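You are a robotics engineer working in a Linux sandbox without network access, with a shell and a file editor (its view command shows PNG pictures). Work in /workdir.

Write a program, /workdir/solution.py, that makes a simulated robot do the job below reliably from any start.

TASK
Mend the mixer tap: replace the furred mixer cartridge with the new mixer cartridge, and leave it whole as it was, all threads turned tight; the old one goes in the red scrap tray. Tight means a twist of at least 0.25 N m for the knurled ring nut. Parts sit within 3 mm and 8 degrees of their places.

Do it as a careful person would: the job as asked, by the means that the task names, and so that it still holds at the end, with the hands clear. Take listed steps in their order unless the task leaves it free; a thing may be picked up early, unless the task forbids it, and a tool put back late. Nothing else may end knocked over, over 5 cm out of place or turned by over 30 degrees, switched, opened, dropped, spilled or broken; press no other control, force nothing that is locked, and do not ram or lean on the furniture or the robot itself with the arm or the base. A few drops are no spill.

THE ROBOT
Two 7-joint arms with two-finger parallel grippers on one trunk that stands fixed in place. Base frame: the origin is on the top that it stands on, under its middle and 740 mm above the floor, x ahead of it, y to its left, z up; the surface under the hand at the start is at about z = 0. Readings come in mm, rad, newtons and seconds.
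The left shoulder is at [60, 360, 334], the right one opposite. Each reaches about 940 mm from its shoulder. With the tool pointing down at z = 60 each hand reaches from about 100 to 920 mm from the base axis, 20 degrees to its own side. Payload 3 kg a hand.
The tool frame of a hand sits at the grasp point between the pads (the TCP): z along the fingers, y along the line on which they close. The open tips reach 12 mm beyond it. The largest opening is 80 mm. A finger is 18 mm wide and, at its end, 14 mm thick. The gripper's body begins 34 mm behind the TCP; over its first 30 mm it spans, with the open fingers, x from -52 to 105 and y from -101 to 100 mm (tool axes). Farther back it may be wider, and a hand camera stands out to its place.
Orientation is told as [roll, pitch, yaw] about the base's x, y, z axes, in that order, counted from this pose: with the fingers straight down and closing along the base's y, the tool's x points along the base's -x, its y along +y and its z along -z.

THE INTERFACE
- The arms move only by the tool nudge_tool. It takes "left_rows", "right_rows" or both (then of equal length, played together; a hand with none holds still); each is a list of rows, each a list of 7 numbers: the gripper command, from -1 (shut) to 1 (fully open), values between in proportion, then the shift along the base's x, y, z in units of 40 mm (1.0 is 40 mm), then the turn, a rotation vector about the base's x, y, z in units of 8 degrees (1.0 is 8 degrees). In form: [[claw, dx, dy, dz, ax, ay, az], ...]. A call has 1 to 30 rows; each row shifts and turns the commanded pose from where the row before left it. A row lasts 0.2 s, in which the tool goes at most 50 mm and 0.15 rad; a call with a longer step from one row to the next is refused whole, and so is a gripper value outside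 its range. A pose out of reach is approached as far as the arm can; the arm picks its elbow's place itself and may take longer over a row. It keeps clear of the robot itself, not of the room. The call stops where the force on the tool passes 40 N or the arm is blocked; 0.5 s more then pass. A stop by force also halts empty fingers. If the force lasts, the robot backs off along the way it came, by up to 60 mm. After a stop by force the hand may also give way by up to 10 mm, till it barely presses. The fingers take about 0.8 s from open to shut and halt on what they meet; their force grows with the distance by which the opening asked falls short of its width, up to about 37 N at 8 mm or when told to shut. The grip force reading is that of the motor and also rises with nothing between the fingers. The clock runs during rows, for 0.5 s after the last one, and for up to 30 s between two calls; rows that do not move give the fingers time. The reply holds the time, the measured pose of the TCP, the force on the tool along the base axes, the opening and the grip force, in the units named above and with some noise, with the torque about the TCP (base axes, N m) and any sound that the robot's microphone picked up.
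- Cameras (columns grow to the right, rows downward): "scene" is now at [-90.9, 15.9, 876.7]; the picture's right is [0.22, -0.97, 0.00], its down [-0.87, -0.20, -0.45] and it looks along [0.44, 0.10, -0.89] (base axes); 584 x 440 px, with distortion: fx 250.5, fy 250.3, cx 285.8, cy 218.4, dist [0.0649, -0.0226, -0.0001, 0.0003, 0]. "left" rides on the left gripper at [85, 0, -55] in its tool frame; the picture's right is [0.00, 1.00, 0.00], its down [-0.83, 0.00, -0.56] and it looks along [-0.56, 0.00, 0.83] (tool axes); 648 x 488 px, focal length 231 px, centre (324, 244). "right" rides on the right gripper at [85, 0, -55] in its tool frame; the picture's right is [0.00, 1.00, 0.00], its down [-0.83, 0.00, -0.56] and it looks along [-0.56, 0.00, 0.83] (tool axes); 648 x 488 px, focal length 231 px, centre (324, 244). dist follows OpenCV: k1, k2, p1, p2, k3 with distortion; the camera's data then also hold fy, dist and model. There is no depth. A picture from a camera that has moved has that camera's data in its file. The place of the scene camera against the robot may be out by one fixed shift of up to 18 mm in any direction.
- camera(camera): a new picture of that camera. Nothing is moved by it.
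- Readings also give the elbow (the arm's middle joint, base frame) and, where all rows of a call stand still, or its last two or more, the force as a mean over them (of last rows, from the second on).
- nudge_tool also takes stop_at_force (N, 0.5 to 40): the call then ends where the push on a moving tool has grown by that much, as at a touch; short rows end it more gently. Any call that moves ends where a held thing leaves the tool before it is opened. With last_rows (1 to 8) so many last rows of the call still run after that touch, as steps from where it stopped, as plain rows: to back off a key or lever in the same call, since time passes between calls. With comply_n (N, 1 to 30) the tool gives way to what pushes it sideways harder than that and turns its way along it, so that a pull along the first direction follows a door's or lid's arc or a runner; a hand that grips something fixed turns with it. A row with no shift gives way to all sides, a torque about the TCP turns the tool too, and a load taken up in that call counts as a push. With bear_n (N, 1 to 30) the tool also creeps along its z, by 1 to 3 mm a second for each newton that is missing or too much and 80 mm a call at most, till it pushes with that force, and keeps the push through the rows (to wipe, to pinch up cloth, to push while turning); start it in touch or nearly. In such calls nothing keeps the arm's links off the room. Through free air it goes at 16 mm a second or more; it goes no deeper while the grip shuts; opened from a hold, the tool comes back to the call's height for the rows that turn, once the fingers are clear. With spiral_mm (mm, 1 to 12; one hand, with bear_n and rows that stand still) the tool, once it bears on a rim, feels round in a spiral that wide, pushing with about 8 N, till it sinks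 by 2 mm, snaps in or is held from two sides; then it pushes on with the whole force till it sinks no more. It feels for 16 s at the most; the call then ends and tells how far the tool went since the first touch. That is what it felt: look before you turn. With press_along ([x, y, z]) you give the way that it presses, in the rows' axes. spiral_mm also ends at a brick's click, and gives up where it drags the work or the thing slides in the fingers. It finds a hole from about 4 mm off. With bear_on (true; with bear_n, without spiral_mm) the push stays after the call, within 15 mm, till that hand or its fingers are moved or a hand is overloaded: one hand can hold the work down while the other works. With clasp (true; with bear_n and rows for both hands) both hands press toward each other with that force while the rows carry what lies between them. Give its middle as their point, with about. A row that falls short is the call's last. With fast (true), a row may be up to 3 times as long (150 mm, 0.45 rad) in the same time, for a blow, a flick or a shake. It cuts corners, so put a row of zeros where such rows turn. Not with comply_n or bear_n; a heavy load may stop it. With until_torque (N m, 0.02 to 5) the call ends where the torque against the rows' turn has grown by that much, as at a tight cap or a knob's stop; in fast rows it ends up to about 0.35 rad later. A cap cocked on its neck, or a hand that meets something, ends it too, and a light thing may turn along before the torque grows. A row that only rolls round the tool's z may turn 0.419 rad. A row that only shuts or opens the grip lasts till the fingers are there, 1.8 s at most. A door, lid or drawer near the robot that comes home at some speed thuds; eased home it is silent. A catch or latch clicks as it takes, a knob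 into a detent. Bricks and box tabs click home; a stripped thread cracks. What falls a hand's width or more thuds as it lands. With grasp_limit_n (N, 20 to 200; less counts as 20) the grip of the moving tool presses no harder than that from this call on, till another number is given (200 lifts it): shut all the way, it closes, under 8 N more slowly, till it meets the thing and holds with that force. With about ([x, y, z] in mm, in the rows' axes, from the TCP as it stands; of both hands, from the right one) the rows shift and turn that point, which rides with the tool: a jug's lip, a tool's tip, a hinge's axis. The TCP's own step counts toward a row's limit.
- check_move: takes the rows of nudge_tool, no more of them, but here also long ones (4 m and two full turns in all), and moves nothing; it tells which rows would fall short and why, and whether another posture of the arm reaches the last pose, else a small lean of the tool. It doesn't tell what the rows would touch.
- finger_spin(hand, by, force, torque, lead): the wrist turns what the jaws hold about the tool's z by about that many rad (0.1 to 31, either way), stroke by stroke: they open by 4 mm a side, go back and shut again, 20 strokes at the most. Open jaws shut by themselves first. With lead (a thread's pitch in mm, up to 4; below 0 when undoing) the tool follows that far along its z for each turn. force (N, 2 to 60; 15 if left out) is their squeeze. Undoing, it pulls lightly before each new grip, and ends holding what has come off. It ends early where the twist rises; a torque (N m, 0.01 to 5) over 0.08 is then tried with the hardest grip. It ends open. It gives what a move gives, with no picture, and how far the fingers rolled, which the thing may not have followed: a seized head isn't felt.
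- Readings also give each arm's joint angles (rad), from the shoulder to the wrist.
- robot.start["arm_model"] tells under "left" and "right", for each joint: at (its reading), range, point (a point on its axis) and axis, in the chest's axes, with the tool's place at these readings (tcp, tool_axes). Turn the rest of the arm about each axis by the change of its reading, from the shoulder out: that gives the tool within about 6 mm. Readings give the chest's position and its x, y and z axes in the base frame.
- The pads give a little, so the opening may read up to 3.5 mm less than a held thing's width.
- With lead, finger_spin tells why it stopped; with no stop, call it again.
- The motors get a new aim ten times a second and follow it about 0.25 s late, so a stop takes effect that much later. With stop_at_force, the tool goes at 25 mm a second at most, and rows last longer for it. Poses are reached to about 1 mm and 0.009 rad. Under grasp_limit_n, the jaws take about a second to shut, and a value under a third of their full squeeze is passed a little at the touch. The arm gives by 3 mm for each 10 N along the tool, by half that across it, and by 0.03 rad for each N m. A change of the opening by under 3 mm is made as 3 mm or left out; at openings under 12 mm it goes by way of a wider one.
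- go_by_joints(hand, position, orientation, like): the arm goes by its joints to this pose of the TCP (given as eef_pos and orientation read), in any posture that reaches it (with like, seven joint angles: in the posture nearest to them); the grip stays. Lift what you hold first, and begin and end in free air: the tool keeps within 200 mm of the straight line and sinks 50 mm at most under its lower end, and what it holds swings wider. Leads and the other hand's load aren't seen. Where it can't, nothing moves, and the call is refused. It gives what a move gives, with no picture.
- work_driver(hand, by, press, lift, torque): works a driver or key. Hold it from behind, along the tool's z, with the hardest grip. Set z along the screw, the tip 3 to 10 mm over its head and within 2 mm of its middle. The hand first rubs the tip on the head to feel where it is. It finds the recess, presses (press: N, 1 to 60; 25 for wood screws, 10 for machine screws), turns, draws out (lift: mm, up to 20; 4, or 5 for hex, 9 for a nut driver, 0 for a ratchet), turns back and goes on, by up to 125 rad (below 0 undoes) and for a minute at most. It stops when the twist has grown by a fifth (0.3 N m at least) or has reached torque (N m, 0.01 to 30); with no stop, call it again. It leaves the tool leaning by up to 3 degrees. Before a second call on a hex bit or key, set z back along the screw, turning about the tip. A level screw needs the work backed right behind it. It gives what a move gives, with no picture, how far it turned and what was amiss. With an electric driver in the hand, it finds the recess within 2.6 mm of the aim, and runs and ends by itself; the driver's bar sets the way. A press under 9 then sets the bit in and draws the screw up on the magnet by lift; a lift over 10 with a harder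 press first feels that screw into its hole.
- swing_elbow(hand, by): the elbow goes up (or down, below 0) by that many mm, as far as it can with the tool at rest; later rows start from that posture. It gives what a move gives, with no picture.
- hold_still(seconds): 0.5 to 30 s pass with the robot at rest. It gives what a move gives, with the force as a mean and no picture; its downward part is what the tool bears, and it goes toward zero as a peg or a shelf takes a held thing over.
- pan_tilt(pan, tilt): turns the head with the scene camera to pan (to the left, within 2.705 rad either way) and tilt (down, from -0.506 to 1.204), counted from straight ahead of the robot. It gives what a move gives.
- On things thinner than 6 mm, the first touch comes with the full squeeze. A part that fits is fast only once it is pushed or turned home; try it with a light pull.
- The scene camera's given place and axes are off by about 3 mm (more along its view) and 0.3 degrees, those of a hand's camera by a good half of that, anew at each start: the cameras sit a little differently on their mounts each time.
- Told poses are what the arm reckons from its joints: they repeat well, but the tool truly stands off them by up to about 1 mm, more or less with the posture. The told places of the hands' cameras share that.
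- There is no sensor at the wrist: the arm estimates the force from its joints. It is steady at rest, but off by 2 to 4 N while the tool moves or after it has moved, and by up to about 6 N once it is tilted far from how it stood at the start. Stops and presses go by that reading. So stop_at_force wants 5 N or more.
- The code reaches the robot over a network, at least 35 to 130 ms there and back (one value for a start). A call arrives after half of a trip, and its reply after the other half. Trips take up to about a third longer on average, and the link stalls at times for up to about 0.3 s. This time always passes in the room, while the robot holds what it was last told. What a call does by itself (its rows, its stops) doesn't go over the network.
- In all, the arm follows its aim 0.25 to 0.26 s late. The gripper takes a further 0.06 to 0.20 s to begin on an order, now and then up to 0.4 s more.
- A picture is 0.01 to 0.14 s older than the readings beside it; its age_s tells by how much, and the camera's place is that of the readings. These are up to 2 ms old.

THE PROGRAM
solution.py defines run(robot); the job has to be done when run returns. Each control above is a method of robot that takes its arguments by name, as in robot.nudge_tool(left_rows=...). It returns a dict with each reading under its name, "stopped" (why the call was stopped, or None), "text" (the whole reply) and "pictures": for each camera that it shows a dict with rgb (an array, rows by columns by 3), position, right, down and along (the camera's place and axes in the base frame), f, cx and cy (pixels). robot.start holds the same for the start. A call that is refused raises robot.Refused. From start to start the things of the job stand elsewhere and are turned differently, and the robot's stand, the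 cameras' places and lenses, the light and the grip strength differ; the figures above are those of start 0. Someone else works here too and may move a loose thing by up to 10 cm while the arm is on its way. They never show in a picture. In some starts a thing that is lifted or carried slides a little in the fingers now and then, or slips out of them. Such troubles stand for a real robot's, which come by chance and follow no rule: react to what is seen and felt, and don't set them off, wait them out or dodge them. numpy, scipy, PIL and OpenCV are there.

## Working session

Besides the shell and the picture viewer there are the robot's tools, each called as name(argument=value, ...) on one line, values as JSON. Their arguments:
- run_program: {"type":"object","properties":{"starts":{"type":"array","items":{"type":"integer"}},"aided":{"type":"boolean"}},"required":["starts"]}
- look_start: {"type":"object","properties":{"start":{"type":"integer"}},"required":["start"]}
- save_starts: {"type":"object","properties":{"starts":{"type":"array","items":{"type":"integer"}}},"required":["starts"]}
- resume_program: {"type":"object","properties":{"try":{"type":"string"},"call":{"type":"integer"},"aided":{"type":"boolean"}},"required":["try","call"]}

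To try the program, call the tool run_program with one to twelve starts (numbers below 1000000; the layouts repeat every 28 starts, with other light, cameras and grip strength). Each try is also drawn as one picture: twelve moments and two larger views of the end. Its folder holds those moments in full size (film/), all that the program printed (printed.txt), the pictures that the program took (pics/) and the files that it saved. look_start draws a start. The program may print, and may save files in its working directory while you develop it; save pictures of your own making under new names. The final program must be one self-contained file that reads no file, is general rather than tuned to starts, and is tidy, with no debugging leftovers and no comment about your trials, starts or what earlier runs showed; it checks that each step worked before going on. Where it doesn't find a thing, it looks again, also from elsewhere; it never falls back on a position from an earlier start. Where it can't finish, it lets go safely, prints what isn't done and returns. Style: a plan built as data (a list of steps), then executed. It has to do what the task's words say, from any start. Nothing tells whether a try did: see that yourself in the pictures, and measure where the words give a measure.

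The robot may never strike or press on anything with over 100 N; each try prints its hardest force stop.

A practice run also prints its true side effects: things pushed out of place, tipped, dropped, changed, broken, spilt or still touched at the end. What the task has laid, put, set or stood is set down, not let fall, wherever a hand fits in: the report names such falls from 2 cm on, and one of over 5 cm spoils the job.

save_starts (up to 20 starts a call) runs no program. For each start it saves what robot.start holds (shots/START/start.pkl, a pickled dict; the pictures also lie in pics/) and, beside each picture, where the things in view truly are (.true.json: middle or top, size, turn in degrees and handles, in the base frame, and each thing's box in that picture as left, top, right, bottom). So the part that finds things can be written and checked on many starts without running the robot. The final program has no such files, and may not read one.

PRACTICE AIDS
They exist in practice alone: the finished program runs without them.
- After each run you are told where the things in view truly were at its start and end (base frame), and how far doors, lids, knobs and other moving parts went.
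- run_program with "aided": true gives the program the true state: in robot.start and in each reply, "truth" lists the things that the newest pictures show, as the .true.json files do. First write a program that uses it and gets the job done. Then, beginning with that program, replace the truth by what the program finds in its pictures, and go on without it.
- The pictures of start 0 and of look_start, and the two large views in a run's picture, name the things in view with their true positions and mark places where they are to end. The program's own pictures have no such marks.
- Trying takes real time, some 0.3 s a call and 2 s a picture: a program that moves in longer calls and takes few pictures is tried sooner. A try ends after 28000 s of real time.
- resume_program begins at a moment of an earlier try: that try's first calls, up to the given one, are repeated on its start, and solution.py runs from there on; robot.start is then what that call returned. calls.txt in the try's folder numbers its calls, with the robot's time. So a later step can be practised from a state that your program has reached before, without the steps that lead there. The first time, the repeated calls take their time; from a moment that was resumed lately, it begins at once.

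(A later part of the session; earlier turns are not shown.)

```bash
cd /workdir && grep -v "^      " runs/048_start1010/log.txt | sed -n '/find the lug/,/put the ring nut on/p' | grep -v "nudge r g4[0-9] d\[ *-\?0\.[0-9]* \|PIC" | cut -c1-170 | head -190
```

```text
===== find the lug of the new cartridge
#217 go_by l  -> t399.5 p[-382.9  614.8  702.8] o[  0.    -0.17 104.34] F[0.1 1.  0.7] M0.0 w80.0 q[-2.5   0.25 -0.18  0.71  0.06  2.19 -0.82] 
#218 go_by r  -> t402.7 p[309.8 348.5 139.1] o[ 0.11  0.   79.98] F[ 1.4 -0.5 -0.8] M-0.04 w47.6 q[ 1.24  0.86 -0.01  1.26  0.01  1.02 -0.17] 
    get_to True right side -100 lean 0 merit 77 at [215.6 403.3 4.0 h0.0 t0.0] 0.1s
    sight [217.4 409.0 4.0 h-2.7 t0.0] moved 6.0  0.8s
#221 go_by r  -> t406.4 p[492.1 207.2 433.9] o[ 0.   -0.29 73.22] F[-1.8  0.4 -1.1] M-0.01 w47.6 q[ 0.95  0.57 -0.05  0.99  0.03  1.57 -0.37] 
#222 go_by r  -> t408.5 p[ 562.2 -271.6  703.2] o[-0.23 -0.17 55.81] F[ 0.4  0.  -0.1] M0.02 w47.6 q[ 0.28  0.24 -0.16  0.72  0.05  2.18 -0.82] 
#223 go_by l  -> t411.2 p[-35.6 744.  678.7] o[-3.9  -6.7  -5.79] F[-0.7  2.8  0.7] M-0.1 w80.0 q[-1.88 -0.21  0.01  1.36  0.1   2.1  -1.93] 
#224 go_by l  -> t413.6 p[243.2 574.6 568.9] o[  -2.58  -13.69 -110.7 ] F[0.1 2.  1.3] M0.01 w80.0 q[-1.49 -0.68  0.36  2.    0.19  2.04 -3.11] 
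#225 go_by l  -> t415.9 p[270.6 436.8 180.4] o[  -0.11  -24.92 -152.52] F[1.7 0.3 1. ] M0.08 w80.0 q[-1.01 -0.6   0.72  2.93  0.42  1.19 -3.39] 
    get_to True left side 30 lean 25 merit 14 at [217.4 409.0 4.0 h-2.7 t0.0] 0.5s
    sight [219.4 408.7 4.0 h1.0 t0.0] moved 2.0  0.7s
#228 go_by l  -> t419.9 p[284.1 512.9 431.7] o[  -5.5   -22.17 -118.03] F[ 0.2  1.2 -1.6] M-0.11 w80.0 q[-1.19 -0.71  0.39  2.37  0.22  1.85 -2.99] 
#229 go_by l  -> t421.6 p[190.9 690.8 558.5] o[ -9.4  -12.49 -56.38] F[ 1.7 -0.6 -1.7] M-0.04 w80.0 q[-1.55 -0.42  0.23  1.87  0.14  1.95 -2.32] 
#230 go_by l  -> t423.0 p[ 31.7 767.5 626.2] o[ -8.48  -6.7  -10.31] F[ 1.9  1.9 -1.7] M-0.14 w80.0 q[-1.84 -0.23  0.13  1.51  0.1   2.02 -1.87] 
#231 go_by l  -> t425.3 p[-382.1  614.6  703.5] o[  0.    -0.11 103.99] F[ 0.1  2.1 -0.8] M-0.15 w80.0 q[-2.54  0.25 -0.12  0.71  0.04  2.19 -0.82] 
#232 go_by r  -> t426.9 p[620.9 -68.  584.2] o[-2.01  2.01 99.12] F[-0.6 -1.3  1. ] M0.0 w47.6 q[ 0.55  0.4  -0.08  0.85 -0.01  1.86 -1.26] 
#233 go_by r  -> t429.1 p[331.3 357.9 235.7] o[  -0.29    7.33 -154.99] F[ 1.5 -1.9  1.6] M0.05 w47.6 q[ 1.18  0.75  0.07  1.23 -0.15  1.07 -2.28] 
#234 go_by r  -> t430.4 p[315.3 355.7 139.3] o[   0.17    0.17 -138.83] F[ 1.  -0.2  0.9] M0.12 w47.6 q[ 1.21  0.89  0.03  1.2  -0.04  1.04 -2.62] 
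    get_to True right side 40 lean 0 merit 48 at [219.4 408.7 4.0 h1.0 t0.0] 0.4s
    sight [218.4 409.1 4.0 h-1.4 t0.0] moved 1.2  0.7s
===== put the new cartridge in
>> pick_up new cartridge
#237 go_by r  -> t438.7 p[279.9 371.4 226. ] o[  -1.83   -5.79 -152.01] F[ 0.  -0.3 -0.3] M-0.07 w47.6 q[ 1.08  0.9   0.31  1.   -0.15  1.32 -2.3 ] 
#238 go_by r  -> t440.6 p[219.  409.3 168.9] o[  0.11 -30.02 163.41] F[ 0.2 -1.9 -0.4] M-0.01 w47.6 q[ 0.78  1.25  0.99  0.97 -0.42  1.21 -1.45] 
    get_to True right side 165 lean 30 merit -23 at [218.4 409.1 4.0 h178.6 t0.0] 0.1s
    sight [218.6 409.3 4.0 h177.7 t0.0] moved 0.5  0.8s
    sight [218.4 409.1 4.0 h176.1 t0.0] moved 0.9  0.1s
#248 nudge r g0 d[0. 0. 0.] r[0. 0. 0.] n1  -> t453.6 p[218.  409.   58.4] o[  0.   -30.02 160.71] F[ 0.1 -1.4  0.7] M-0.04 w23.0  
#249 nudge r g0 d[ 0.   0.  15.6] r[0. 0. 0.] n4  -> t455.2 p[218.1 408.8  74.7] o[  0.   -30.02 160.71] F[ 0.2 -2.7  1.2] M-0.08 w9.8  STOP stopped in row 4 (right hand)
FAILED Failure('the new cartridge has left the fingers') ['install:1943', 'fetch:1600', 'pick_up:1481', '<genexpr>:1481', 'step:875', 'call:842']
#250 nudge r g34 d[0. 0. 0.] r[0. 0. 0.] n1  -> t456.3 p[218.1 408.8  74.6] o[  0.   -30.02 160.71] F[ 0.1 -2.6  1.1] M-0.09 w33.5  
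#251 nudge r g34 d[ 0.   0.  55.4] r[0. 0. 0.] n3  -> t457.5 p[218.3 408.8 130.3] o[  0.   -29.91 160.71] F[ 0.8 -2.  -0.5] M-0.07 w33.5  
>> recover new cartridge
#252 go_by r  -> t461.1 p[280.6 369.9 218.8] o[  -1.83   -5.9  -153.72] F[-0.3 -1.7 -0.7] M-0.01 w33.5 q[ 1.08  0.89  0.3   1.03 -0.14  1.3  -2.28] 
#253 go_by r  -> t462.4 p[313.5 354.5 135. ] o[  -0.23   -0.11 -139.8 ] F[-1.2 -1.2  1.5] M0.1 w33.5 q[ 1.2   0.89  0.04  1.22 -0.03  1.03 -2.6 ] 
    get_to True right side 40 lean 0 merit 84 at [218.4 408.7 0.0 h0.0 t0.0] 0.2s
#256 go_by r  -> t468.6 p[273.1 314.4 135. ] o[-0.11 -0.29 49.79] F[ 0.1 -0.1  0.2] M0.09 w33.5 q[ 1.26  0.71  0.    1.54 -0.01  0.89  0.4 ] 
    get_to True right side -130 lean 0 merit 74 at [218.4 408.7 0.0 h0.0 t0.0] 0.1s
#259 go_by r  -> t471.7 p[313.1 353.8 134.7] o[ 0.11 -0.11 80.27] F[ 0.  -1.6  1.2] M0.02 w33.5 q[ 1.23  0.89  0.01  1.22 -0.    1.03 -0.17] 
    get_to True right side -100 lean 0 merit 44 at [218.4 408.7 0.0 h0.0 t0.0] 0.0s
    match [217.2 408.7 4.0 h72.0 t0.2] up1.00 score 1.86 16.9s
    examine near [218.4 408.7 0.0 h0.0 t0.0] -> [217.2 408.7 4.0 h72.0 t0.2] up1.00 score 1.86 21.0s
===== put the new cartridge in
#262 go_by r  -> t491.2 p[290.6 327.4 139.6] o[-0.11  0.   61.82] F[ 0.5 -0.3  0.6] M-0.03 w33.5 q[ 1.23  0.76  0.02  1.44 -0.02  0.94  0.18] 
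    get_to True right side 170 lean 0 merit 76 at [217.2 408.7 4.0 h72.0 t0.0] 0.1s
    sight [217.0 409.1 4.0 h71.4 t0.0] moved 0.5  0.9s
#265 go_by r  -> t497.9 p[321.3 374.7 138.8] o[   0.     -0.11 -128.57] F[ 0.  -1.9  0.8] M-0.03 w33.5 q[ 1.2   1.    0.04  1.02 -0.04  1.13 -2.79] 
    get_to True right side -20 lean 0 merit 38 at [217.0 409.1 4.0 h71.4 t0.0] 0.1s
    sight [218.0 408.6 4.0 h73.7 t0.0] moved 1.2  0.7s
>> pick_up new cartridge
#268 go_by r  -> t506.1 p[274.9 383.9 181.4] o[  -3.38  -12.2  -158.77] F[ 1.3 -0.2  0.8] M0.11 w33.5 q[ 1.    1.09  0.52  0.84 -0.26  1.37 -2.16] 
#269 go_by r  -> t507.9 p[218.2 408.1 184.5] o[ -0.11 -30.19 163.81] F[-0.6 -3.4  0.4] M-0.2 w33.5 q[ 0.76  1.25  1.05  0.97 -0.47  1.24 -1.42] 
    get_to True right side 180 lean 30 merit -12 at [218.0 408.6 4.0 h163.7 t0.0] 0.2s
    sight [218.1 409.0 4.0 h160.8 t0.0] moved 1.5  0.7s
    sight [218.3 408.2 4.0 h159.7 t0.0] moved 0.8  0.1s
#276 nudge r g0 d[0. 0. 0.] r[0. 0. 0.] n1  -> t518.3 p[218.2 408.2  73.9] o[  0.   -30.08 159.91] F[ 0.  -1.3  1.3] M0.13 w9.8  
#277 nudge r g0 d[ 0.   0.  15.1] r[0. 0. 0.] n4  -> t519.7 p[218.4 408.2  88.6] o[  0.   -30.08 159.91] F[ 1.3 -1.2 -1.2] M-0.06 w9.8  
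#278 nudge r g0 d[ 0.   0.  55.4] r[0. 0. 0.] n3  -> t520.9 p[218.3 408.5 144.4] o[  0.   -30.02 159.8 ] F[ 1.1 -0.6 -1.3] M0.0 w9.8  
>> put_on new cartridge
#279 go_by r  -> t523.0 p[230.  344.2 220.6] o[  7.68 -22.52 169.14] F[0.4 1.2 7.3] M0.0 w0.0 q[ 0.74  1.    0.86  1.13 -0.31  1.4  -1.53] STOP stopped (right hand): the 
FAILED Failure('the new cartridge has left the fingers') ['install:1944', 'put_on:1634', 'hover:1416', 'approach:1119', 'get_to:1109', 'reach:1099', 'travel:1074', 'glide
#280 nudge r g24 d[0. 0. 0.] r[0. 0. 0.] n1  -> t524.3 p[228.5 342.4 212.1] o[  8.42 -22.69 168.68] F[ 1.1 -0.1  0.7] M0.1 w24.2  
>> recover new cartridge
#281 go_by r  -> t527.2 p[233.2 304.7 233.7] o[  7.96  -1.2  141.41] F[ 0.8 -1.1  0.1] M-0.14 w24.2 q[ 1.03  0.62  0.35  1.45 -0.13  1.23 -1.09] 
#282 go_by r  -> t528.6 p[275.3 269.5 135.5] o[  0.    -0.11 119.69] F[ 0.8 -0.6  0. ] M0.11 w24.2 q[ 1.2   0.59  0.04  1.75 -0.03  0.8  -0.83] 
    get_to True right side -60 lean 0 merit 98 at [237.8 334.5 0.0 h0.0 t0.0] 0.1s
#285 go_by r  -> t534.3 p[295.3 304.8 145. ] o[   0.17    0.   -109.89] F[ 0.6 -2.9  0.4] M0.1 w24.2 q[ 1.16  0.69  0.08  1.55 -0.07  0.9  -3.09] 
    get_to True right side 70 lean 0 merit 87 at [237.8 334.5 0.0 h0.0 t0.0] 0.1s
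#288 go_by r  -> t542.1 p[267.7 277.3 145.2] o[ 0.   -0.23 20.11] F[ 1.6  0.  -0.2] M-0.04 w24.2 q[ 1.25  0.59  0.01  1.73 -0.01  0.82  0.91] 
    get_to True right side -160 lean 0 merit 67 at [237.8 334.5 0.0 h0.0 t0.0] 0.1s
    match [233.1 290.8 18.0 h85.8 t88.0] up-0.03 score 1.71 16.6s
    examine near [237.8 334.5 0.0 h0.0 t0.0] -> [233.1 290.8 18.0 h85.8 t88.0] up-0.03 score 1.71 20.8s
>> pick_up new cartridge
#291 go_by r  -> t561.3 p[282.2 272.8 131. ] o[  0.     2.01 -19.82] F[-0.2 -0.8  2.3] M-0.01 w24.2 q[1.2  0.61 0.04 1.73 0.02 0.81 1.56] 
    get_to True right side 74 lean 90 merit -96 at [233.1 290.8 18.0 h85.8 t88.0] 0.1s
    sight [233.1 290.8 18.0 h85.8 t88.0] moved 0.0  0.0s
    sight [233.1 290.8 18.0 h85.8 t88.0] moved 0.0  0.0s
#297 nudge r g0 d[0. 0. 0.] r[0. 0. 0.] n1  -> t569.8 p[282.1 273.2  21.2] o[  0.     2.01 -19.71] F[-0.5 -0.1  1.6] M0.22 w22.6  
#298 nudge r g0 d[ 0.    0.   14.95] r[0. 0. 0.] n4  -> t571.3 p[281.9 273.3  35.6] o[  0.     2.01 -19.71] F[ 1.5 -1.9  0.9] M-0.16 w22.6  
#299 nudge r g0 d[ 0.    0.   55.55] r[0. 0. 0.] n3  -> t572.4 p[281.8 272.7  91.1] o[  0.     2.01 -19.71] F[ 1.6 -1.6 -1.5] M-0.06 w0.0  STOP stopped in row 3 (right ha
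FAILED Failure('the new cartridge has left the fingers') ['recover:1863', 'stand_up:1841', 'pick_up:1484', 'rise:1437', 'move:891', 'push_on:882', 'step:875', 'call:842']
#300 nudge r g24 d[0. 0. 0.] r[0. 0. 0.] n1  -> t573.7 p[281.9 273.1  91.5] o[  0.     2.01 -19.71] F[ 2.  -1.4 -1.5] M-0.06 w24.2  
#301 nudge r g24 d[ 0.   0.  38.5] r[0. 0. 0.] n2  -> t574.7 p[281.9 272.5 129.4] o[  0.     2.01 -19.71] F[-0.3 -1.7  0.4] M0.06 w24.2  
>> recover new cartridge
#302 go_by l  -> t578.0 p[-269.7  750.1  702.5] o[-0.17  0.   84.28] F[ 2.2 -0.2  0.8] M-0.01 w80.0 q[-2.26  0.25 -0.01  0.7   0.01  2.2  -0.8 ] 
#303 go_by r  -> t582.1 p[240.  277.3 145.2] o[ -0.11   0.11 120.09] F[ 2.1 -1.6 -0.3] M0.03 w24.2 q[ 1.29  0.56  0.    1.76 -0.01  0.81 -0.8 ] 
    get_to True right side -60 lean 0 merit 98 at [232.9 290.4 0.0 h0.0 t0.0] 0.2s
#306 go_by r  -> t586.7 p[297.5 328.  135.5] o[   0.      0.11 -150.11] F[ 1.5 -0.8 -0.3] M0.03 w24.2 q[ 1.2   0.78  0.06  1.42 -0.05  0.94 -2.4 ] 
    get_to True right side 30 lean 0 merit 85 at [232.9 290.4 0.0 h0.0 t0.0] 0.1s
#309 go_by r  -> t594.7 p[230.  225.6 145.2] o[ 0.   -0.11 -9.97] F[-0.9 -1.5  0.7] M0.09 w24.2 q[ 1.31  0.43 -0.02  1.99  0.01  0.72  1.46] 
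    get_to True right side 170 lean 0 merit 67 at [232.9 290.4 0.0 h0.0 t0.0] 0.1s
    match [294.9 265.3 16.6 h-168.3 t87.4] up0.05 score 1.17 38.2s
    examine near [232.9 290.4 0.0 h0.0 t0.0] -> [294.9 265.3 16.6 h-168.3 t87.4] up0.05 score 1.17 42.8s
#312 go_by r  -> t626.7 p[245.3 271.2 145.2] o[-0.11  0.17 30.19] F[ 0.1 -1.  -0.3] M0.04 w24.2 q[ 1.31  0.56 -0.03  1.78  0.02  0.81  0.74] 
    get_to True right side -150 lean 0 merit 101 at [257.8 278.7 0.0 h0.0 t0.0] 0.1s
#315 go_by r  -> t633.5 p[270.5 285.9 145.3] o[   0.      0.06 -150.17] F[ 1.2 -0.9  0.7] M0.21 w24.2 q[ 1.23  0.61  0.02  1.68 -0.02  0.84 -2.39] 
    get_to True right side 30 lean 0 merit 96 at [257.8 278.7 0.0 h0.0 t0.0] 0.1s
#318 go_by r  -> t637.9 p[295.4 214.1 135.6] o[  0.     0.23 120.03] F[0.5 0.  0.6] M0.06 w24.2 q[ 1.22  0.47 -0.04  1.95  0.02  0.72 -0.93] 
    get_to True right side -60 lean 0 merit 93 at [257.8 278.7 0.0 h0.0 t0.0] 0.1s
    match [294.9 265.5 15.3 h-165.4 t85.1] up0.09 score 1.09 28.2s
    examine near [257.8 278.7 0.0 h0.0 t0.0] -> [294.9 265.5 15.3 h-165.4 t85.1] up0.09 score 1.09 32.3s
#321 go_by l  -> t668.0 p[-51.3 663.9 780.4] o[ 0.23  0.   64.29] F[ 0.2  2.8 -1.8] M-0.06 w80.0 q[-1.86 -0.2  -0.04  1.   -0.01  2.34 -0.79] 
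#322 go_by r  -> t669.7 p[294.9 214.1 294.7] o[  0.     0.23 120.09] F[ 0.1 -0.7 -1.5] M-0.04 w24.2 q[ 1.19  0.25 -0.01  1.84  0.    1.06 -0.91] 
#323 go_by r  -> t672.7 p[ 637.9 -209.8  463.7] o[ 0.17  0.23 64.8 ] F[ 1.3 -0.6  0.1] M-0.03 w24.2 q[ 0.31  0.12 -0.06  1.58  0.01  1.45 -0.88] 
#324 go_by r  -> t674.3 p[ 612.2 -474.   544. ] o[ 0.34 -0.52 37.93] F[ 1.3 -1.4 -0.1] M-0.06 w24.2 q[ 0.05  0.05 -0.27  1.47  0.02  1.63 -0.88] 
#325 go_by r  -> t677.9 p[ 189.9 -774.5  706.4] o[  0.17  -0.11 -25.21] F[ 1.6 -0.6 -0.4] M0.07 w24.2 q[-1.13 -0.1  -0.12  1.18 -0.01  2.07 -0.81] 
#326 go_by r  -> t679.8 p[ -51.1 -664.4  779.6] o[  0.     0.06 -64.17] F[ 0.8 -1.2 -1. ] M0.01 w24.2 q[-1.83 -0.2  -0.06  1.   -0.02  2.34 -0.78] 
#327 pan_t r  -> t680.9 p[ -50.1 -664.5  779.5] o[  0.    -0.11 -64.29] F[-0.1 -0.4 -0.5] M0.12 w24.2  
#329 go_by r  -> t684.5 p[ 184.4 -776.8  704. ] o[ -0.57   0.23 -35.01] F[ 1.7 -1.2 -0.2] M0.14 w24.2 q[-1.26 -0.11 -0.01  1.2  -0.01  2.06 -0.67] 
#330 go_by r  -> t686.1 p[ 391.7 -733.3  636.9] o[ -0.8    0.52 -14.61] F[-0.1 -0.1  0.5] M0.15 w24.2 q[-1.02 -0.05  0.17  1.32 -0.01  1.86 -0.59] 
#331 go_by r  -> t688.8 p[ 646.4 -261.2  452.1] o[-1.09  0.29 33.52] F[ 0.6 -2.3  0. ] M0.1 w24.2 q[ 0.14  0.1   0.04  1.64 -0.02  1.4  -0.41] 
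#332 go_by r  -> t691.0 p[362.  169.1 281. ] o[-0.69  0.11 75.4 ] F[ 2.  -0.6 -0.5] M-0.04 w24.2 q[ 1.    0.23  0.06  1.9  -0.03  1.01 -0.24] 
#333 go_by r  -> t692.3 p[250.2 255.3 145.1] o[-0.17  0.11 89.78] F[ 1.5 -0.6  0.7] M0.06 w24.2 q[ 1.25  0.52  0.02  1.85 -0.02  0.78 -0.28] 
    get_to True right side -90 lean 0 merit 96 at [250.0 270.0 0.0 h0.0 t0.0] 0.4s
#336 go_by l  -> t696.2 p[-148.1  608.6  779.6] o[ 0.   -0.11 83.88] F[1.7 1.4 1.2] M-0.11 w80.0 q[-2.09 -0.2  -0.13  1.   -0.03  2.34 -0.77] 
#337 go_by r  -> t700.0 p[315.5 307.  135.1] o[   0.      0.   -149.89] F[ 0.7 -0.8  0. ] M0.08 w24.2 q[ 1.14  0.74  0.09  1.5  -0.07  0.91 -2.42] 
    get_to True right side 30 lean 0 merit 93 at [250.0 270.0 0.0 h0.0 t0.0] 0.1s
#340 go_by l  -> t703.4 p[-331.   688.4  703.3] o[ 0.    0.   94.31] F[ 3.1 -0.5 -1.5] M-0.07 w80.0 q[-2.4   0.25 -0.07  0.7   0.02  2.19 -0.81] 
#341 go_by r  -> t709.6 p[280.6 327.7 144.9] o[ -0.11   0.   -19.71] F[ 1.7 -1.8  0.3] M-0.01 w24.2 q[ 1.28  0.74 -0.03  1.45  0.02  0.95  1.59] 
    get_to True right side 160 lean 0 merit 69 at [250.0 270.0 0.0 h0.0 t0.0] 0.1s
    match [259.5 278.3 17.4 h84.6 t88.8] up-0.02 score 1.66 17.7s
    examine near [250.0 270.0 0.0 h0.0 t0.0] -> [259.5 278.3 17.4 h84.6 t88.8] up-0.02 score 1.66 22.6s
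>> pick_up new cartridge
#344 go_by r  -> t729.7 p[309.1 261.8 131.2] o[-19.88   1.32 -20.28] F[ 2.1  0.  -0.1] M0.02 w24.2 q[ 1.21  0.83 -0.03  1.3   0.04  1.36  1.52] 
    get_to True right side 55 lean 90 merit -161 at [259.5 278.3 17.4 h84.6 t88.8] 0.1s
    sight [259.5 278.3 17.4 h84.6 t88.8] moved 0.0  0.0s
    sight [259.5 278.3 17.4 h84.6 t88.8] moved 0.0  0.0s
#351 nudge r g0 d[0. 0. 0.] r[0. 0. 0.] n1  -> t740.2 p[309.5 261.9  22. ] o[-20.17   1.43 -20.17] F[ 1.6 -1.1  3.5] M0.14 w22.6  
#352 nudge r g0 d[ 0.    0.   14.01] r[0. 0. 0.] n4  -> t741.7 p[309.2 261.9  34.5] o[-20.17   1.32 -20.17] F[ 1.1 -0.8 -0.2] M-0.12 w22.6  
#353 nudge r g0 d[ 0.    0.   56.51] r[0. 0. 0.] n3  -> t743.0 p[309.2 262.4  91.6] o[-20.11   1.32 -20.17] F[ 0.4 -1.  -0.4] M-0.05 w22.6  
>> park
#354 go_by r  -> t776.6 p[361.   39.5 302.5] o[24.41 21.2  77.41] F[ 2.4 -0.2 -0.8] M-0.05 w22.6 q[ 0.82  0.2   0.02  1.85  0.2   1.61 -0.47] 
#355 go_by r  -> t780.7 p[ 255.3 -169.7  127.1] o[  0.29 -45.89 174.58] F[ 1.5 -1.7  0.5] M0.09 w22.6 q[ 0.56  0.03 -0.05  2.69  0.46  1.17 -2.88] 
    get_to True right side -5 lean 46 merit -37 at [260.0 -170.0 0.0 h0.0 t0.0] 0.8s
    sight_held in hand [54.26 -0.01  5.83]  0.7s
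>> set_down
#358 nudge r g0 d[ -0.87   0.04 -38.59] r[ 0.2  -0.03  0.19] n2  -> t782.9 p[ 254.7 -169.8   88.9] o[ -0.29 -45.78 175.38] F[ 1.  -1.3  0. ] M0.0 w22.6  
#359 nudge r g0 d[  0.     0.   -37.39] r[0. 0. 0.] n19 stop_at_force=7.0 -> t787.5 p[ 255.4 -169.3   53.1] o[ -0.29 -45.78 175.38] F[ 2.  -2.   0.9] M0.06 w22.6  STOP st
#360 nudge r g0 d[ 0.    0.   -1.59] r[0. 0. 0.] n1 stop_at_force=7.0 -> t788.6 p[ 255.3 -169.4   53.1] o[ -0.29 -45.78 175.38] F[ 1.9 -2.1  1.7] M0.06 w22.6  STOP stoppe
    sight [287.3 -172.4 15.5 h-60.0 t44.0] moved 0.0  0.0s
#364 go_by r  -> t794.9 p[ 379.8 -154.2  329.5] o[ 15.58 -30.08 142.09] F[ 0.7 -1.4  0. ] M-0.07 w48.0 q[ 0.36 -0.2   0.05  2.27  0.31  1.58 -2.23] 
#365 go_by r  -> t797.7 p[ 314.6 -315.2  762.5] o[ 0.   -0.17 55.81] F[ 1.1 -1.  -0.7] M0.07 w48.0 q[ 0.17 -0.45  0.    1.3   0.    2.29 -0.8 ] 
#366 go_by l  -> t800.9 p[  8.4 924.9 632.1] o[-0.11  0.   34.49] F[ 0.1  1.2 -0.4] M-0.08 w80.0 q[-1.68  0.23  0.02  0.97 -0.    1.94 -1.06] 
#367 go_by l  -> t802.6 p[323.8 892.6 572.2] o[ 0.17 -0.11 -7.79] F[-0.7  1.2 -0.1] M-0.03 w80.0 q[-1.08  0.2  -0.03  1.19  0.01  1.75 -1.25] 
#368 go_by l  -> t804.0 p[513.8 762.1 528.9] o[  0.06   0.   -37.24] F[ 0.6  2.8 -0.6] M0.01 w80.0 q[-0.69  0.19 -0.04  1.32  0.01  1.63 -1.38] 
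#369 go_by l  -> t807.0 p[664.8 255.9 420.6] o[  -0.11   -0.23 -105.6 ] F[ 0.6  2.  -0.6] M0.05 w80.0 q[ 0.14  0.17  0.04  1.63 -0.    1.35 -1.67] 
#370 go_by l  -> t810.0 p[ 303.1 -172.6  145. ] o[  0.17   0.06 180.02] F[ 0.5  1.3 -0.4] M0.12 w80.0 q[ 1.09  0.37  0.05  2.09 -0.03  0.68 -1.98] 
    get_to True left side 0 lean 0 merit 96 at [287.3 -172.4 0.0 h0.0 t0.0] 0.4s
#373 go_by l  -> t817.1 p[ 272.4 -172.1  144.9] o[ 0.11 -0.06  0.11] F[ 0.3  1.4 -0.7] M-0.07 w80.0 q[ 1.18  0.34  0.01  2.14 -0.01  0.66  1.2 ] 
    get_to True left side 180 lean 0 merit 96 at [287.3 -172.4 0.0 h0.0 t0.0] 0.1s
#376 go_by l  -> t822.1 p[287.4 -97.8 135.2] o[ -0.06   0.11 -90.18] F[0.1 1.9 0. ] M-0.06 w80.0 q[ 1.17  0.22 -0.05  2.36  0.02  0.56 -0.48] 
    get_to True left side 90 lean 0 merit 93 at [287.3 -172.4 0.0 h0.0 t0.0] 0.1s
    match [278.9 -170.1 16.8 h-138.3 t89.7] up0.01 score 1.55 19.0s
    examine near [287.3 -172.4 0.0 h0.0 t0.0] -> [278.9 -170.1 16.8 h-138.3 t89.7] up0.01 score 1.55 24.2s
>> pick_up new cartridge
#379 go_by l  -> t845.4 p[ 225.5 -164.9  131.8] o[  0.   -19.82  -5.67] F[ 1.2  3.8 -0.3] M-0.19 w80.0 q[ 2.07  0.41 -0.74  2.3  -0.15  0.44  1.41] 
    get_to True left side -47 lean 70 merit -23 at [278.9 -170.1 16.8 h-138.3 t89.7] 0.1s
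    sight [278.9 -170.1 16.8 h-138.3 t89.7] moved 0.0  0.0s
#382 nudge l g48 d[  0.     0.   -77.37] r[0. 0. 0.] n20 stop_at_force=9.0 -> t850.4 p[ 226.  -165.1   54. ] o[  0.   -19.82  -5.79] F[ 0.8  1.6 -0.2] M0.07 w48.0  
    sight [278.9 -170.1 16.8 h-138.3 t89.7] moved 0.0  0.0s
#384 nudge l g48 d[-0.34  0.23  0.26] r[0.01 0.09 0.04] n1  -> t851.4 p[ 226.  -165.    53.7] o[  0.   -19.82  -5.79] F[ 0.   1.8 -0.5] M0.06 w48.0  
#385 nudge l g48 d[-0.34  0.17  0.44] r[0.01 0.09 0.04] n1  -> t852.2 p[ 224.7 -164.    54.9] o[  0.   -19.82  -5.79] F[-0.5  0.6 -0.2] M-0.06 w48.0  
#386 nudge l g48 d[ 0.44 -0.43 -0.28] r[0.01 0.09 0.04] n1  -> t853.0 p[ 225.7 -164.6   54.5] o[ -0.11 -19.31  -5.67] F[-0.9  3.3  0.2] M-0.18 w48.0  
#387 nudge l g48 d[-0.16 -0.07 -0.04] r[ 0.04 -0.23 -0.  ] n1  -> t853.9 p[ 225.5 -164.5   54.3] o[  0.   -19.77  -5.79] F[ 0.9  2.3 -1. ] M-0.15 w48.0  
#388 nudge l g48 d[  0.     0.   -32.55] r[0. 0. 0.] n9 stop_at_force=9.0 -> t856.3 p[ 225.5 -165.1   22.2] o[  0.   -19.77  -5.79] F[1.3 2.  0.1] M0.07 w48.0  
#389 nudge l g0 d[0. 0. 0.] r[0. 0. 0.] n1  -> t857.5 p[ 225.5 -164.6   22.2] o[  0.   -19.77  -5.79] F[1.  1.2 1.6] M0.03 w23.0  
#390 nudge l g0 d[ 0.    0.   14.55] r[0. 0. 0.] n4  -> t858.9 p[ 225.7 -165.    36.4] o[  0.   -19.77  -5.79] F[ 0.4  2.4 -2.6] M-0.21 w23.0  
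#391 nudge l g0 d[ 0.    0.   55.35] r[0. 0. 0.] n3  -> t860.2 p[ 225.4 -164.2   91.9] o[  0.   -19.71  -5.79] F[ 0.7  2.3 -0.2] M-0.15 w23.0  
>> park
#392 nudge l g0 d[-10.95   5.21  31.76] r[ 20.39  40.82 -16.33] n7  -> t878.5 p[ 214.4 -159.5  122.3] o[  9.68  24.92 -22.52] F[-0.2  0.2 -0.7] M0.07 w23.0  
#393 nudge l g0 d[-10.95   5.21   0.  ] r[ 20.39  40.82 -16.33] n7  -> t880.5 p[ 203.4 -155.3  122.7] o[  0.57  69.79 -46.98] F[-0.3  1.  -2.1] M0.21 w23.0  
    get_to True left side 133 lean 70 merit -2 at [200.0 -150.0 0.0 h0.0 t0.0] 0.2s
    sight_held in hand [-47.85  -1.56  21.67]  0.7s
>> set_down
#396 nudge l g0 d[  0.27   3.52 -40.32] r[-0.05  0.17  0.09] n3  -> t883.6 p[ 202.9 -151.9   83. ] o[ -0.4   70.07 -47.5 ] F[-0.7  1.2 -1.6] M0.25 w23.0  
#397 nudge l g0 d[  0.     0.   -37.62] r[0. 0. 0.] n19 stop_at_force=7.0 -> t887.5 p[ 202.9 -151.7   55.8] o[ -0.4   70.07 -47.5 ] F[ 0.3  1.6 -0.5] M0.46 w23.0  STOP st
#398 nudge l g0 d[  0.     0.   -10.42] r[0. 0. 0.] n6 stop_at_force=7.0 -> t888.8 p[ 203.1 -151.7   55.7] o[ -0.29  70.13 -47.5 ] F[-0.3  2.1  0.1] M0.4 w23.0  STOP stop
#399 nudge l g48 d[0. 0. 0.] r[0. 0. 0.] n1  -> t890.0 p[ 203.1 -151.7   55.7] o[ -0.29  70.13 -47.5 ] F[-0.4  2.  -0.5] M0.4 w48.0  
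#400 nudge l g48 d[ 0.  0. 18.] r[0. 0. 0.] n1  -> t890.9 p[ 202.8 -151.5   73.9] o[ -0.29  70.13 -47.5 ] F[ 0.2  0.7 -1.8] M0.02 w48.0  
    clings CLING=False 0.5s
#402 nudge l g48 d[ 0.   0.  91.8] r[0. 0. 0.] n5  -> t893.2 p[ 202.8 -151.1  165.6] o[ -0.23  70.13 -47.27] F[ 0.9  1.8 -1.7] M0.28 w48.0  
    sight [199.9 -149.8 0.0 h163.2 t0.0] moved 8.8  0.5s
===== put the new cartridge in
#404 go_by l  -> t898.4 p[254.7 -98.8 135.2] o[   0.      0.06 -136.88] F[ 3.3  0.9 -1.8] M0.0 w48.0 q[ 1.13  0.19  0.04  2.4  -0.02  0.55 -1.21] 
    get_to True left side -120 lean 0 merit 89 at [199.9 -149.8 0.0 h163.2 t0.0] 0.1s
    sight [200.8 -148.7 0.0 h176.4 t0.0] moved 6.9  0.8s
>> pick_up new cartridge
#407 go_by l  -> t908.1 p[ 200.4 -149.4  177.1] o[ -0.11   0.23 176.53] F[ 0.8  1.7 -1.9] M-0.13 w48.0 q[ 1.27  0.17  0.04  2.29 -0.02  0.68 -1.89] 
    get_to True left side -90 lean 0 merit 33 at [200.8 -148.7 0.0 h86.4 t0.0] 0.1s
```

run_program(starts=[1014,1015,1016,1017,1018,1019,1020,1021,1022,1023,1024,1025])

```text
start 1014: the program ran to its end; ended at 889 s after 566 calls; force stops 0; side effects: none; picture: runs/049_start1014/film.png
truly, at the start (base frame, mm): mixer tap middle [118.0, 190.0, 53.0], turned -90.0 degrees; tap lever middle [118.0, 190.0, 150.0], turned -90.0 degrees; chrome shroud middle [146.0, 190.0, 109.0], turned -90.0 degrees; red scrap tray top [232.0, -12.0, 4.0], turned -87.0 degrees; leaflet middle [470.0, 129.0, 133.0], turned -74.0 degrees
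truly, at the end (base frame, mm): mixer tap middle [118.0, 190.0, 53.0], turned -90.0 degrees; new mixer cartridge middle [145.0, 189.0, 114.0], turned -92.0 degrees; tap lever middle [119.0, 189.0, 151.0], turned -89.0 degrees; chrome shroud middle [146.0, 189.0, 109.0], turned -86.0 degrees; furred mixer cartridge middle [232.0, -10.0, 44.0], turned -133.0 degrees; red scrap tray top [232.0, -12.0, 4.0], turned -87.0 degrees
The tap is mended.

start 1015: the program ran to its end; ended at 1748 s after 801 calls; force stops 0; side effects: none; picture: runs/049_start1015/film.png
truly, at the start (base frame, mm): mixer tap middle [120.0, 180.0, 53.0], turned -88.0 degrees; new mixer cartridge middle [256.0, 405.0, 44.0], turned -79.0 degrees; tap lever middle [119.0, 180.0, 150.0], turned -88.0 degrees; chrome shroud middle [147.0, 181.0, 109.0], turned -88.0 degrees; red scrap tray top [202.0, -50.0, 4.0], turned -61.0 degrees; leaflet middle [477.0, 200.0, 133.0], turned -96.0 degrees; grey spares tray middle [258.0, 405.0, 6.0], turned -79.0 degrees
truly, at the end (base frame, mm): mixer tap middle [120.0, 180.0, 53.0], turned -88.0 degrees; tap lever middle [119.0, 179.0, 150.0], turned -86.0 degrees; chrome shroud middle [147.0, 181.0, 109.0], turned -88.0 degrees; furred mixer cartridge middle [199.0, -49.0, 44.0], turned -151.0 degrees; red scrap tray top [202.0, -49.0, 4.0], turned -61.0 degrees
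Trying to put the lever on: the lever has left the fingers.
The tap is mended.

start 1016: the program ran to its end; ended at 877 s after 562 calls; force stops 0; side effects: none; picture: runs/049_start1016/film.png
truly, at the start (base frame, mm): mixer tap middle [164.0, 140.0, 53.0], turned -76.0 degrees; new mixer cartridge middle [248.0, 403.0, 44.0], turned -67.0 degrees; tap lever middle [163.0, 140.0, 150.0], turned -76.0 degrees; chrome shroud middle [191.0, 147.0, 109.0], turned -76.0 degrees; red scrap tray top [197.0, -37.0, 4.0], turned -89.0 degrees; leaflet middle [467.0, 87.0, 133.0], turned -80.0 degrees; grey spares tray middle [249.0, 403.0, 6.0], turned -67.0 degrees
truly, at the end (base frame, mm): mixer tap middle [164.0, 140.0, 53.0], turned -76.0 degrees; new mixer cartridge middle [189.0, 146.0, 114.0], turned -76.0 degrees; stop ring middle [191.0, 147.0, 132.0], turned -77.0 degrees; tap lever middle [163.0, 140.0, 150.0], turned -78.0 degrees; chrome shroud middle [191.0, 147.0, 109.0], turned -76.0 degrees; furred mixer cartridge middle [196.0, -38.0, 44.0], turned -44.0 degrees; red scrap tray top [197.0, -37.0, 4.0], turned -89.0 degrees
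The tap is mended.

start 1017: the program ran to its end; ended at 856 s after 519 calls; force stops 0; side effects: none; picture: runs/049_start1017/film.png
truly, at the start (base frame, mm): mixer tap middle [202.0, 72.0, 53.0], turned -109.0 degrees; new mixer cartridge middle [259.0, 291.0, 44.0], turned -79.0 degrees; tap lever middle [201.0, 73.0, 150.0], turned -109.0 degrees; chrome shroud middle [228.0, 64.0, 109.0], turned -109.0 degrees; red scrap tray top [268.0, -136.0, 4.0], turned -94.0 degrees; leaflet middle [467.0, 129.0, 133.0], turned -93.0 degrees; red scrap tray middle [268.0, -136.0, 15.0], turned -94.0 degrees; purple face cloth middle [347.0, -433.0, 18.0], its own corners [[353.0, -424.0, 3.0], [462.0, -379.0, 3.0], [301.0, -505.0, 3.0], [203.0, -389.0, 4.0]], 34% lying open
truly, at the end (base frame, mm): mixer tap middle [202.0, 72.0, 53.0], turned -109.0 degrees; tap lever middle [202.0, 73.0, 150.0], turned -109.0 degrees; chrome shroud middle [228.0, 63.0, 109.0], turned -109.0 degrees; furred mixer cartridge middle [268.0, -136.0, 44.0], turned -94.0 degrees; red scrap tray top [268.0, -136.0, 4.0], turned -94.0 degrees
Trying to put the stop ring on: the ring is not to be seen.
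The tap is mended.

start 1018: the program ran to its end; ended at 868 s after 549 calls; force stops 0; side effects: none; picture: runs/049_start1018/film.png
truly, at the start (base frame, mm): mixer tap middle [200.0, 176.0, 53.0], turned -70.0 degrees; new mixer cartridge middle [248.0, 378.0, 44.0], turned -66.0 degrees; tap lever middle [199.0, 176.0, 150.0], turned -70.0 degrees; chrome shroud middle [226.0, 186.0, 109.0], turned -70.0 degrees; red scrap tray top [198.0, -59.0, 4.0], turned -128.0 degrees; leaflet middle [488.0, 221.0, 133.0], turned -90.0 degrees; grey spares tray middle [249.0, 379.0, 6.0], turned -66.0 degrees
truly, at the end (base frame, mm): mixer tap middle [200.0, 177.0, 53.0], turned -71.0 degrees; new mixer cartridge middle [224.0, 185.0, 114.0], turned -71.0 degrees; tap lever middle [199.0, 176.0, 150.0], turned -69.0 degrees; chrome shroud middle [226.0, 186.0, 109.0], turned -71.0 degrees; furred mixer cartridge middle [198.0, -61.0, 44.0], turned -38.0 degrees; red scrap tray top [198.0, -59.0, 4.0], turned -128.0 degrees
The tap is mended.

start 1019: the program ran to its end; ended at 938 s after 527 calls; force stops 0; side effects: none; picture: runs/049_start1019/film.png
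truly, at the start (base frame, mm): mixer tap middle [188.0, -117.0, 53.0], turned 26.0 degrees; new mixer cartridge middle [-111.0, -175.0, 44.0], turned 45.0 degrees; tap lever middle [189.0, -118.0, 150.0], turned 26.0 degrees; chrome shroud middle [176.0, -93.0, 109.0], turned 26.0 degrees; red scrap tray top [233.0, 126.0, 4.0], turned 57.0 degrees; red scrap tray middle [233.0, 126.0, 15.0], turned 57.0 degrees
truly, at the end (base frame, mm): mixer tap middle [188.0, -117.0, 53.0], turned 25.0 degrees; tap lever middle [189.0, -118.0, 150.0], turned 26.0 degrees; chrome shroud middle [176.0, -92.0, 109.0], turned 25.0 degrees; furred mixer cartridge middle [234.0, 126.0, 44.0], turned 58.0 degrees; red scrap tray top [233.0, 126.0, 4.0], turned 57.0 degrees
Trying to put the ring nut on: the nut is not to be seen.
The tap is mended.

start 1020: the program ran to its end; ended at 833 s after 497 calls; force stops 0; side effects: none; picture: runs/049_start1020/film.png
truly, at the start (base frame, mm): mixer tap middle [141.0, 129.0, 53.0], turned -88.0 degrees; new mixer cartridge middle [267.0, 320.0, 44.0], turned -75.0 degrees; tap lever middle [141.0, 129.0, 150.0], turned -88.0 degrees; chrome shroud middle [169.0, 130.0, 109.0], turned -88.0 degrees; red scrap tray top [279.0, -105.0, 4.0], turned -93.0 degrees; leaflet middle [477.0, 88.0, 133.0], turned -85.0 degrees; grey spares tray middle [268.0, 321.0, 6.0], turned -75.0 degrees; red scrap tray middle [279.0, -105.0, 15.0], turned -93.0 degrees
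truly, at the end (base frame, mm): mixer tap middle [142.0, 129.0, 53.0], turned -88.0 degrees; new mixer cartridge middle [167.0, 130.0, 114.0], turned -87.0 degrees; tap lever middle [141.0, 129.0, 150.0], turned -87.0 degrees; chrome shroud middle [169.0, 130.0, 109.0], turned -87.0 degrees; furred mixer cartridge middle [280.0, -104.0, 44.0], turned -137.0 degrees; red scrap tray top [279.0, -105.0, 4.0], turned -93.0 degrees
The tap is mended.

start 1021: the program ran to its end; ended at 1111 s after 401 calls; force stops 0; side effects: none; picture: runs/049_start1021/film.png
truly, at the start (base frame, mm): mixer tap middle [203.0, 89.0, 53.0], turned -80.0 degrees; new mixer cartridge middle [234.0, 318.0, 44.0], turned -110.0 degrees; tap lever middle [203.0, 89.0, 150.0], turned -80.0 degrees; chrome shroud middle [231.0, 94.0, 109.0], turned -80.0 degrees; red scrap tray top [248.0, -119.0, 4.0], turned -100.0 degrees; leaflet middle [470.0, 184.0, 133.0], turned -92.0 degrees
truly, at the end (base frame, mm): mixer tap middle [204.0, 89.0, 53.0], turned -80.0 degrees; new mixer cartridge middle [234.0, 318.0, 44.0], turned -110.0 degrees; stop ring middle [500.0, -229.0, 5.0], turned -90.0 degrees; tap lever middle [384.0, -144.0, 18.0], turned -150.0 degrees; knurled ring nut middle [539.0, -308.0, 9.0], turned -105.0 degrees; chrome shroud middle [420.0, -268.0, 16.0], turned -150.0 degrees; furred mixer cartridge middle [226.0, 216.0, 16.0], turned -38.0 degrees; red scrap tray top [248.0, -119.0, 4.0], turned -100.0 degrees
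Trying to put the furred cartridge in the scrap tray: the old cartridge has left the fingers.
Trying to put the furred cartridge in the scrap tray: the old cartridge is not to be found.
Trying to put the furred cartridge in the scrap tray: no arm can get there.
Trying to put the furred cartridge in the scrap tray: no arm can get there.
Trying to put the furred cartridge in the scrap tray: no arm can get there.
Trying to put the furred cartridge in the scrap tray: no arm can get there.
Trying to put the furred cartridge in the scrap tray: no arm can get there.
Trying to put the furred cartridge in the scrap tray: no arm can get there.
Not done: put the furred cartridge in the scrap tray; find the lug of the new cartridge; put the new cartridge in; put the ring nut on; tighten the ring nut; put the shroud on; put the stop ring on; put the lever on; take the hands away

start 1022: the program ran to its end; ended at 945 s after 569 calls; force stops 0; side effects: none; picture: runs/049_start1022/film.png
truly, at the start (base frame, mm): mixer tap middle [160.0, 153.0, 53.0], turned -107.0 degrees; new mixer cartridge middle [249.0, 414.0, 44.0], turned -103.0 degrees; tap lever middle [159.0, 153.0, 150.0], turned -107.0 degrees; chrome shroud middle [186.0, 145.0, 109.0], turned -107.0 degrees; red scrap tray top [280.0, -52.0, 4.0], turned -90.0 degrees; leaflet middle [461.0, 269.0, 133.0], turned -87.0 degrees; grey spares tray middle [251.0, 414.0, 6.0], turned -103.0 degrees; red scrap tray middle [280.0, -52.0, 15.0], turned -90.0 degrees
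truly, at the end (base frame, mm): mixer tap middle [161.0, 153.0, 53.0], turned -108.0 degrees; stop ring middle [187.0, 145.0, 132.0], turned -106.0 degrees; tap lever middle [160.0, 154.0, 150.0], turned -108.0 degrees; chrome shroud middle [187.0, 144.0, 109.0], turned -107.0 degrees; furred mixer cartridge middle [279.0, -51.0, 44.0], turned -136.0 degrees; red scrap tray top [280.0, -52.0, 4.0], turned -90.0 degrees
Trying to put the stop ring on: the ring is not to be seen.
Trying to put the stop ring on: no arm can get there.
The tap is mended.

start 1023: the program ran to its end; ended at 885 s after 559 calls; force stops 0; side effects: none; picture: runs/049_start1023/film.png
truly, at the start (base frame, mm): mixer tap middle [149.0, 193.0, 53.0], turned -80.0 degrees; new mixer cartridge middle [245.0, 413.0, 44.0], turned -89.0 degrees; tap lever middle [148.0, 193.0, 150.0], turned -80.0 degrees; chrome shroud middle [176.0, 198.0, 109.0], turned -80.0 degrees; red scrap tray top [219.0, 10.0, 4.0], turned -98.0 degrees; leaflet middle [451.0, 206.0, 133.0], turned -83.0 degrees; grey spares tray middle [246.0, 413.0, 6.0], turned -89.0 degrees
truly, at the end (base frame, mm): mixer tap middle [149.0, 193.0, 53.0], turned -80.0 degrees; new mixer cartridge middle [174.0, 198.0, 114.0], turned -80.0 degrees; tap lever middle [148.0, 193.0, 150.0], turned -80.0 degrees; chrome shroud middle [176.0, 198.0, 109.0], turned -79.0 degrees; furred mixer cartridge middle [217.0, 9.0, 44.0], turned -98.0 degrees; red scrap tray top [219.0, 10.0, 4.0], turned -98.0 degrees
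The tap is mended.

start 1024: the program ran to its end; ended at 947 s after 609 calls; force stops 0; side effects: none; picture: runs/049_start1024/film.png
truly, at the start (base frame, mm): mixer tap middle [96.0, 194.0, 53.0], turned -64.0 degrees; tap lever middle [95.0, 194.0, 150.0], turned -64.0 degrees; chrome shroud middle [121.0, 206.0, 109.0], turned -64.0 degrees; red scrap tray top [223.0, -31.0, 4.0], turned -82.0 degrees; leaflet middle [460.0, 209.0, 133.0], turned -89.0 degrees
truly, at the end (base frame, mm): mixer tap middle [96.0, 194.0, 53.0], turned -65.0 degrees; new mixer cartridge middle [119.0, 205.0, 114.0], turned -64.0 degrees; stop ring middle [120.0, 206.0, 132.0], turned -64.0 degrees; tap lever middle [95.0, 194.0, 150.0], turned -64.0 degrees; knurled ring nut middle [121.0, 206.0, 108.0], turned -71.0 degrees; chrome shroud middle [121.0, 206.0, 109.0], turned -64.0 degrees; furred mixer cartridge middle [222.0, -30.0, 44.0], turned -127.0 degrees; red scrap tray top [223.0, -31.0, 4.0], turned -82.0 degrees
The tap is mended.

start 1025: the program ran to its end; ended at 823 s after 532 calls; force stops 0; side effects: none; picture: runs/049_start1025/film.png
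truly, at the start (base frame, mm): mixer tap middle [418.0, -81.0, 53.0], turned 86.0 degrees; new mixer cartridge middle [406.0, -246.0, 44.0], turned 104.0 degrees; tap lever middle [418.0, -81.0, 150.0], turned 86.0 degrees; chrome shroud middle [390.0, -79.0, 109.0], turned 86.0 degrees; red scrap tray top [429.0, 203.0, 4.0], turned 90.0 degrees; red scrap tray middle [429.0, 203.0, 15.0], turned 90.0 degrees; grey spares tray middle [404.0, -246.0, 6.0], turned 104.0 degrees
truly, at the end (base frame, mm): mixer tap middle [417.0, -80.0, 53.0], turned 86.0 degrees; tap lever middle [417.0, -80.0, 150.0], turned 86.0 degrees; chrome shroud middle [389.0, -78.0, 109.0], turned 85.0 degrees; furred mixer cartridge middle [430.0, 205.0, 44.0], turned 90.0 degrees; red scrap tray top [429.0, 203.0, 4.0], turned 90.0 degrees
Trying to put the shroud on: the shroud is not to be seen.
The tap is mended.
```

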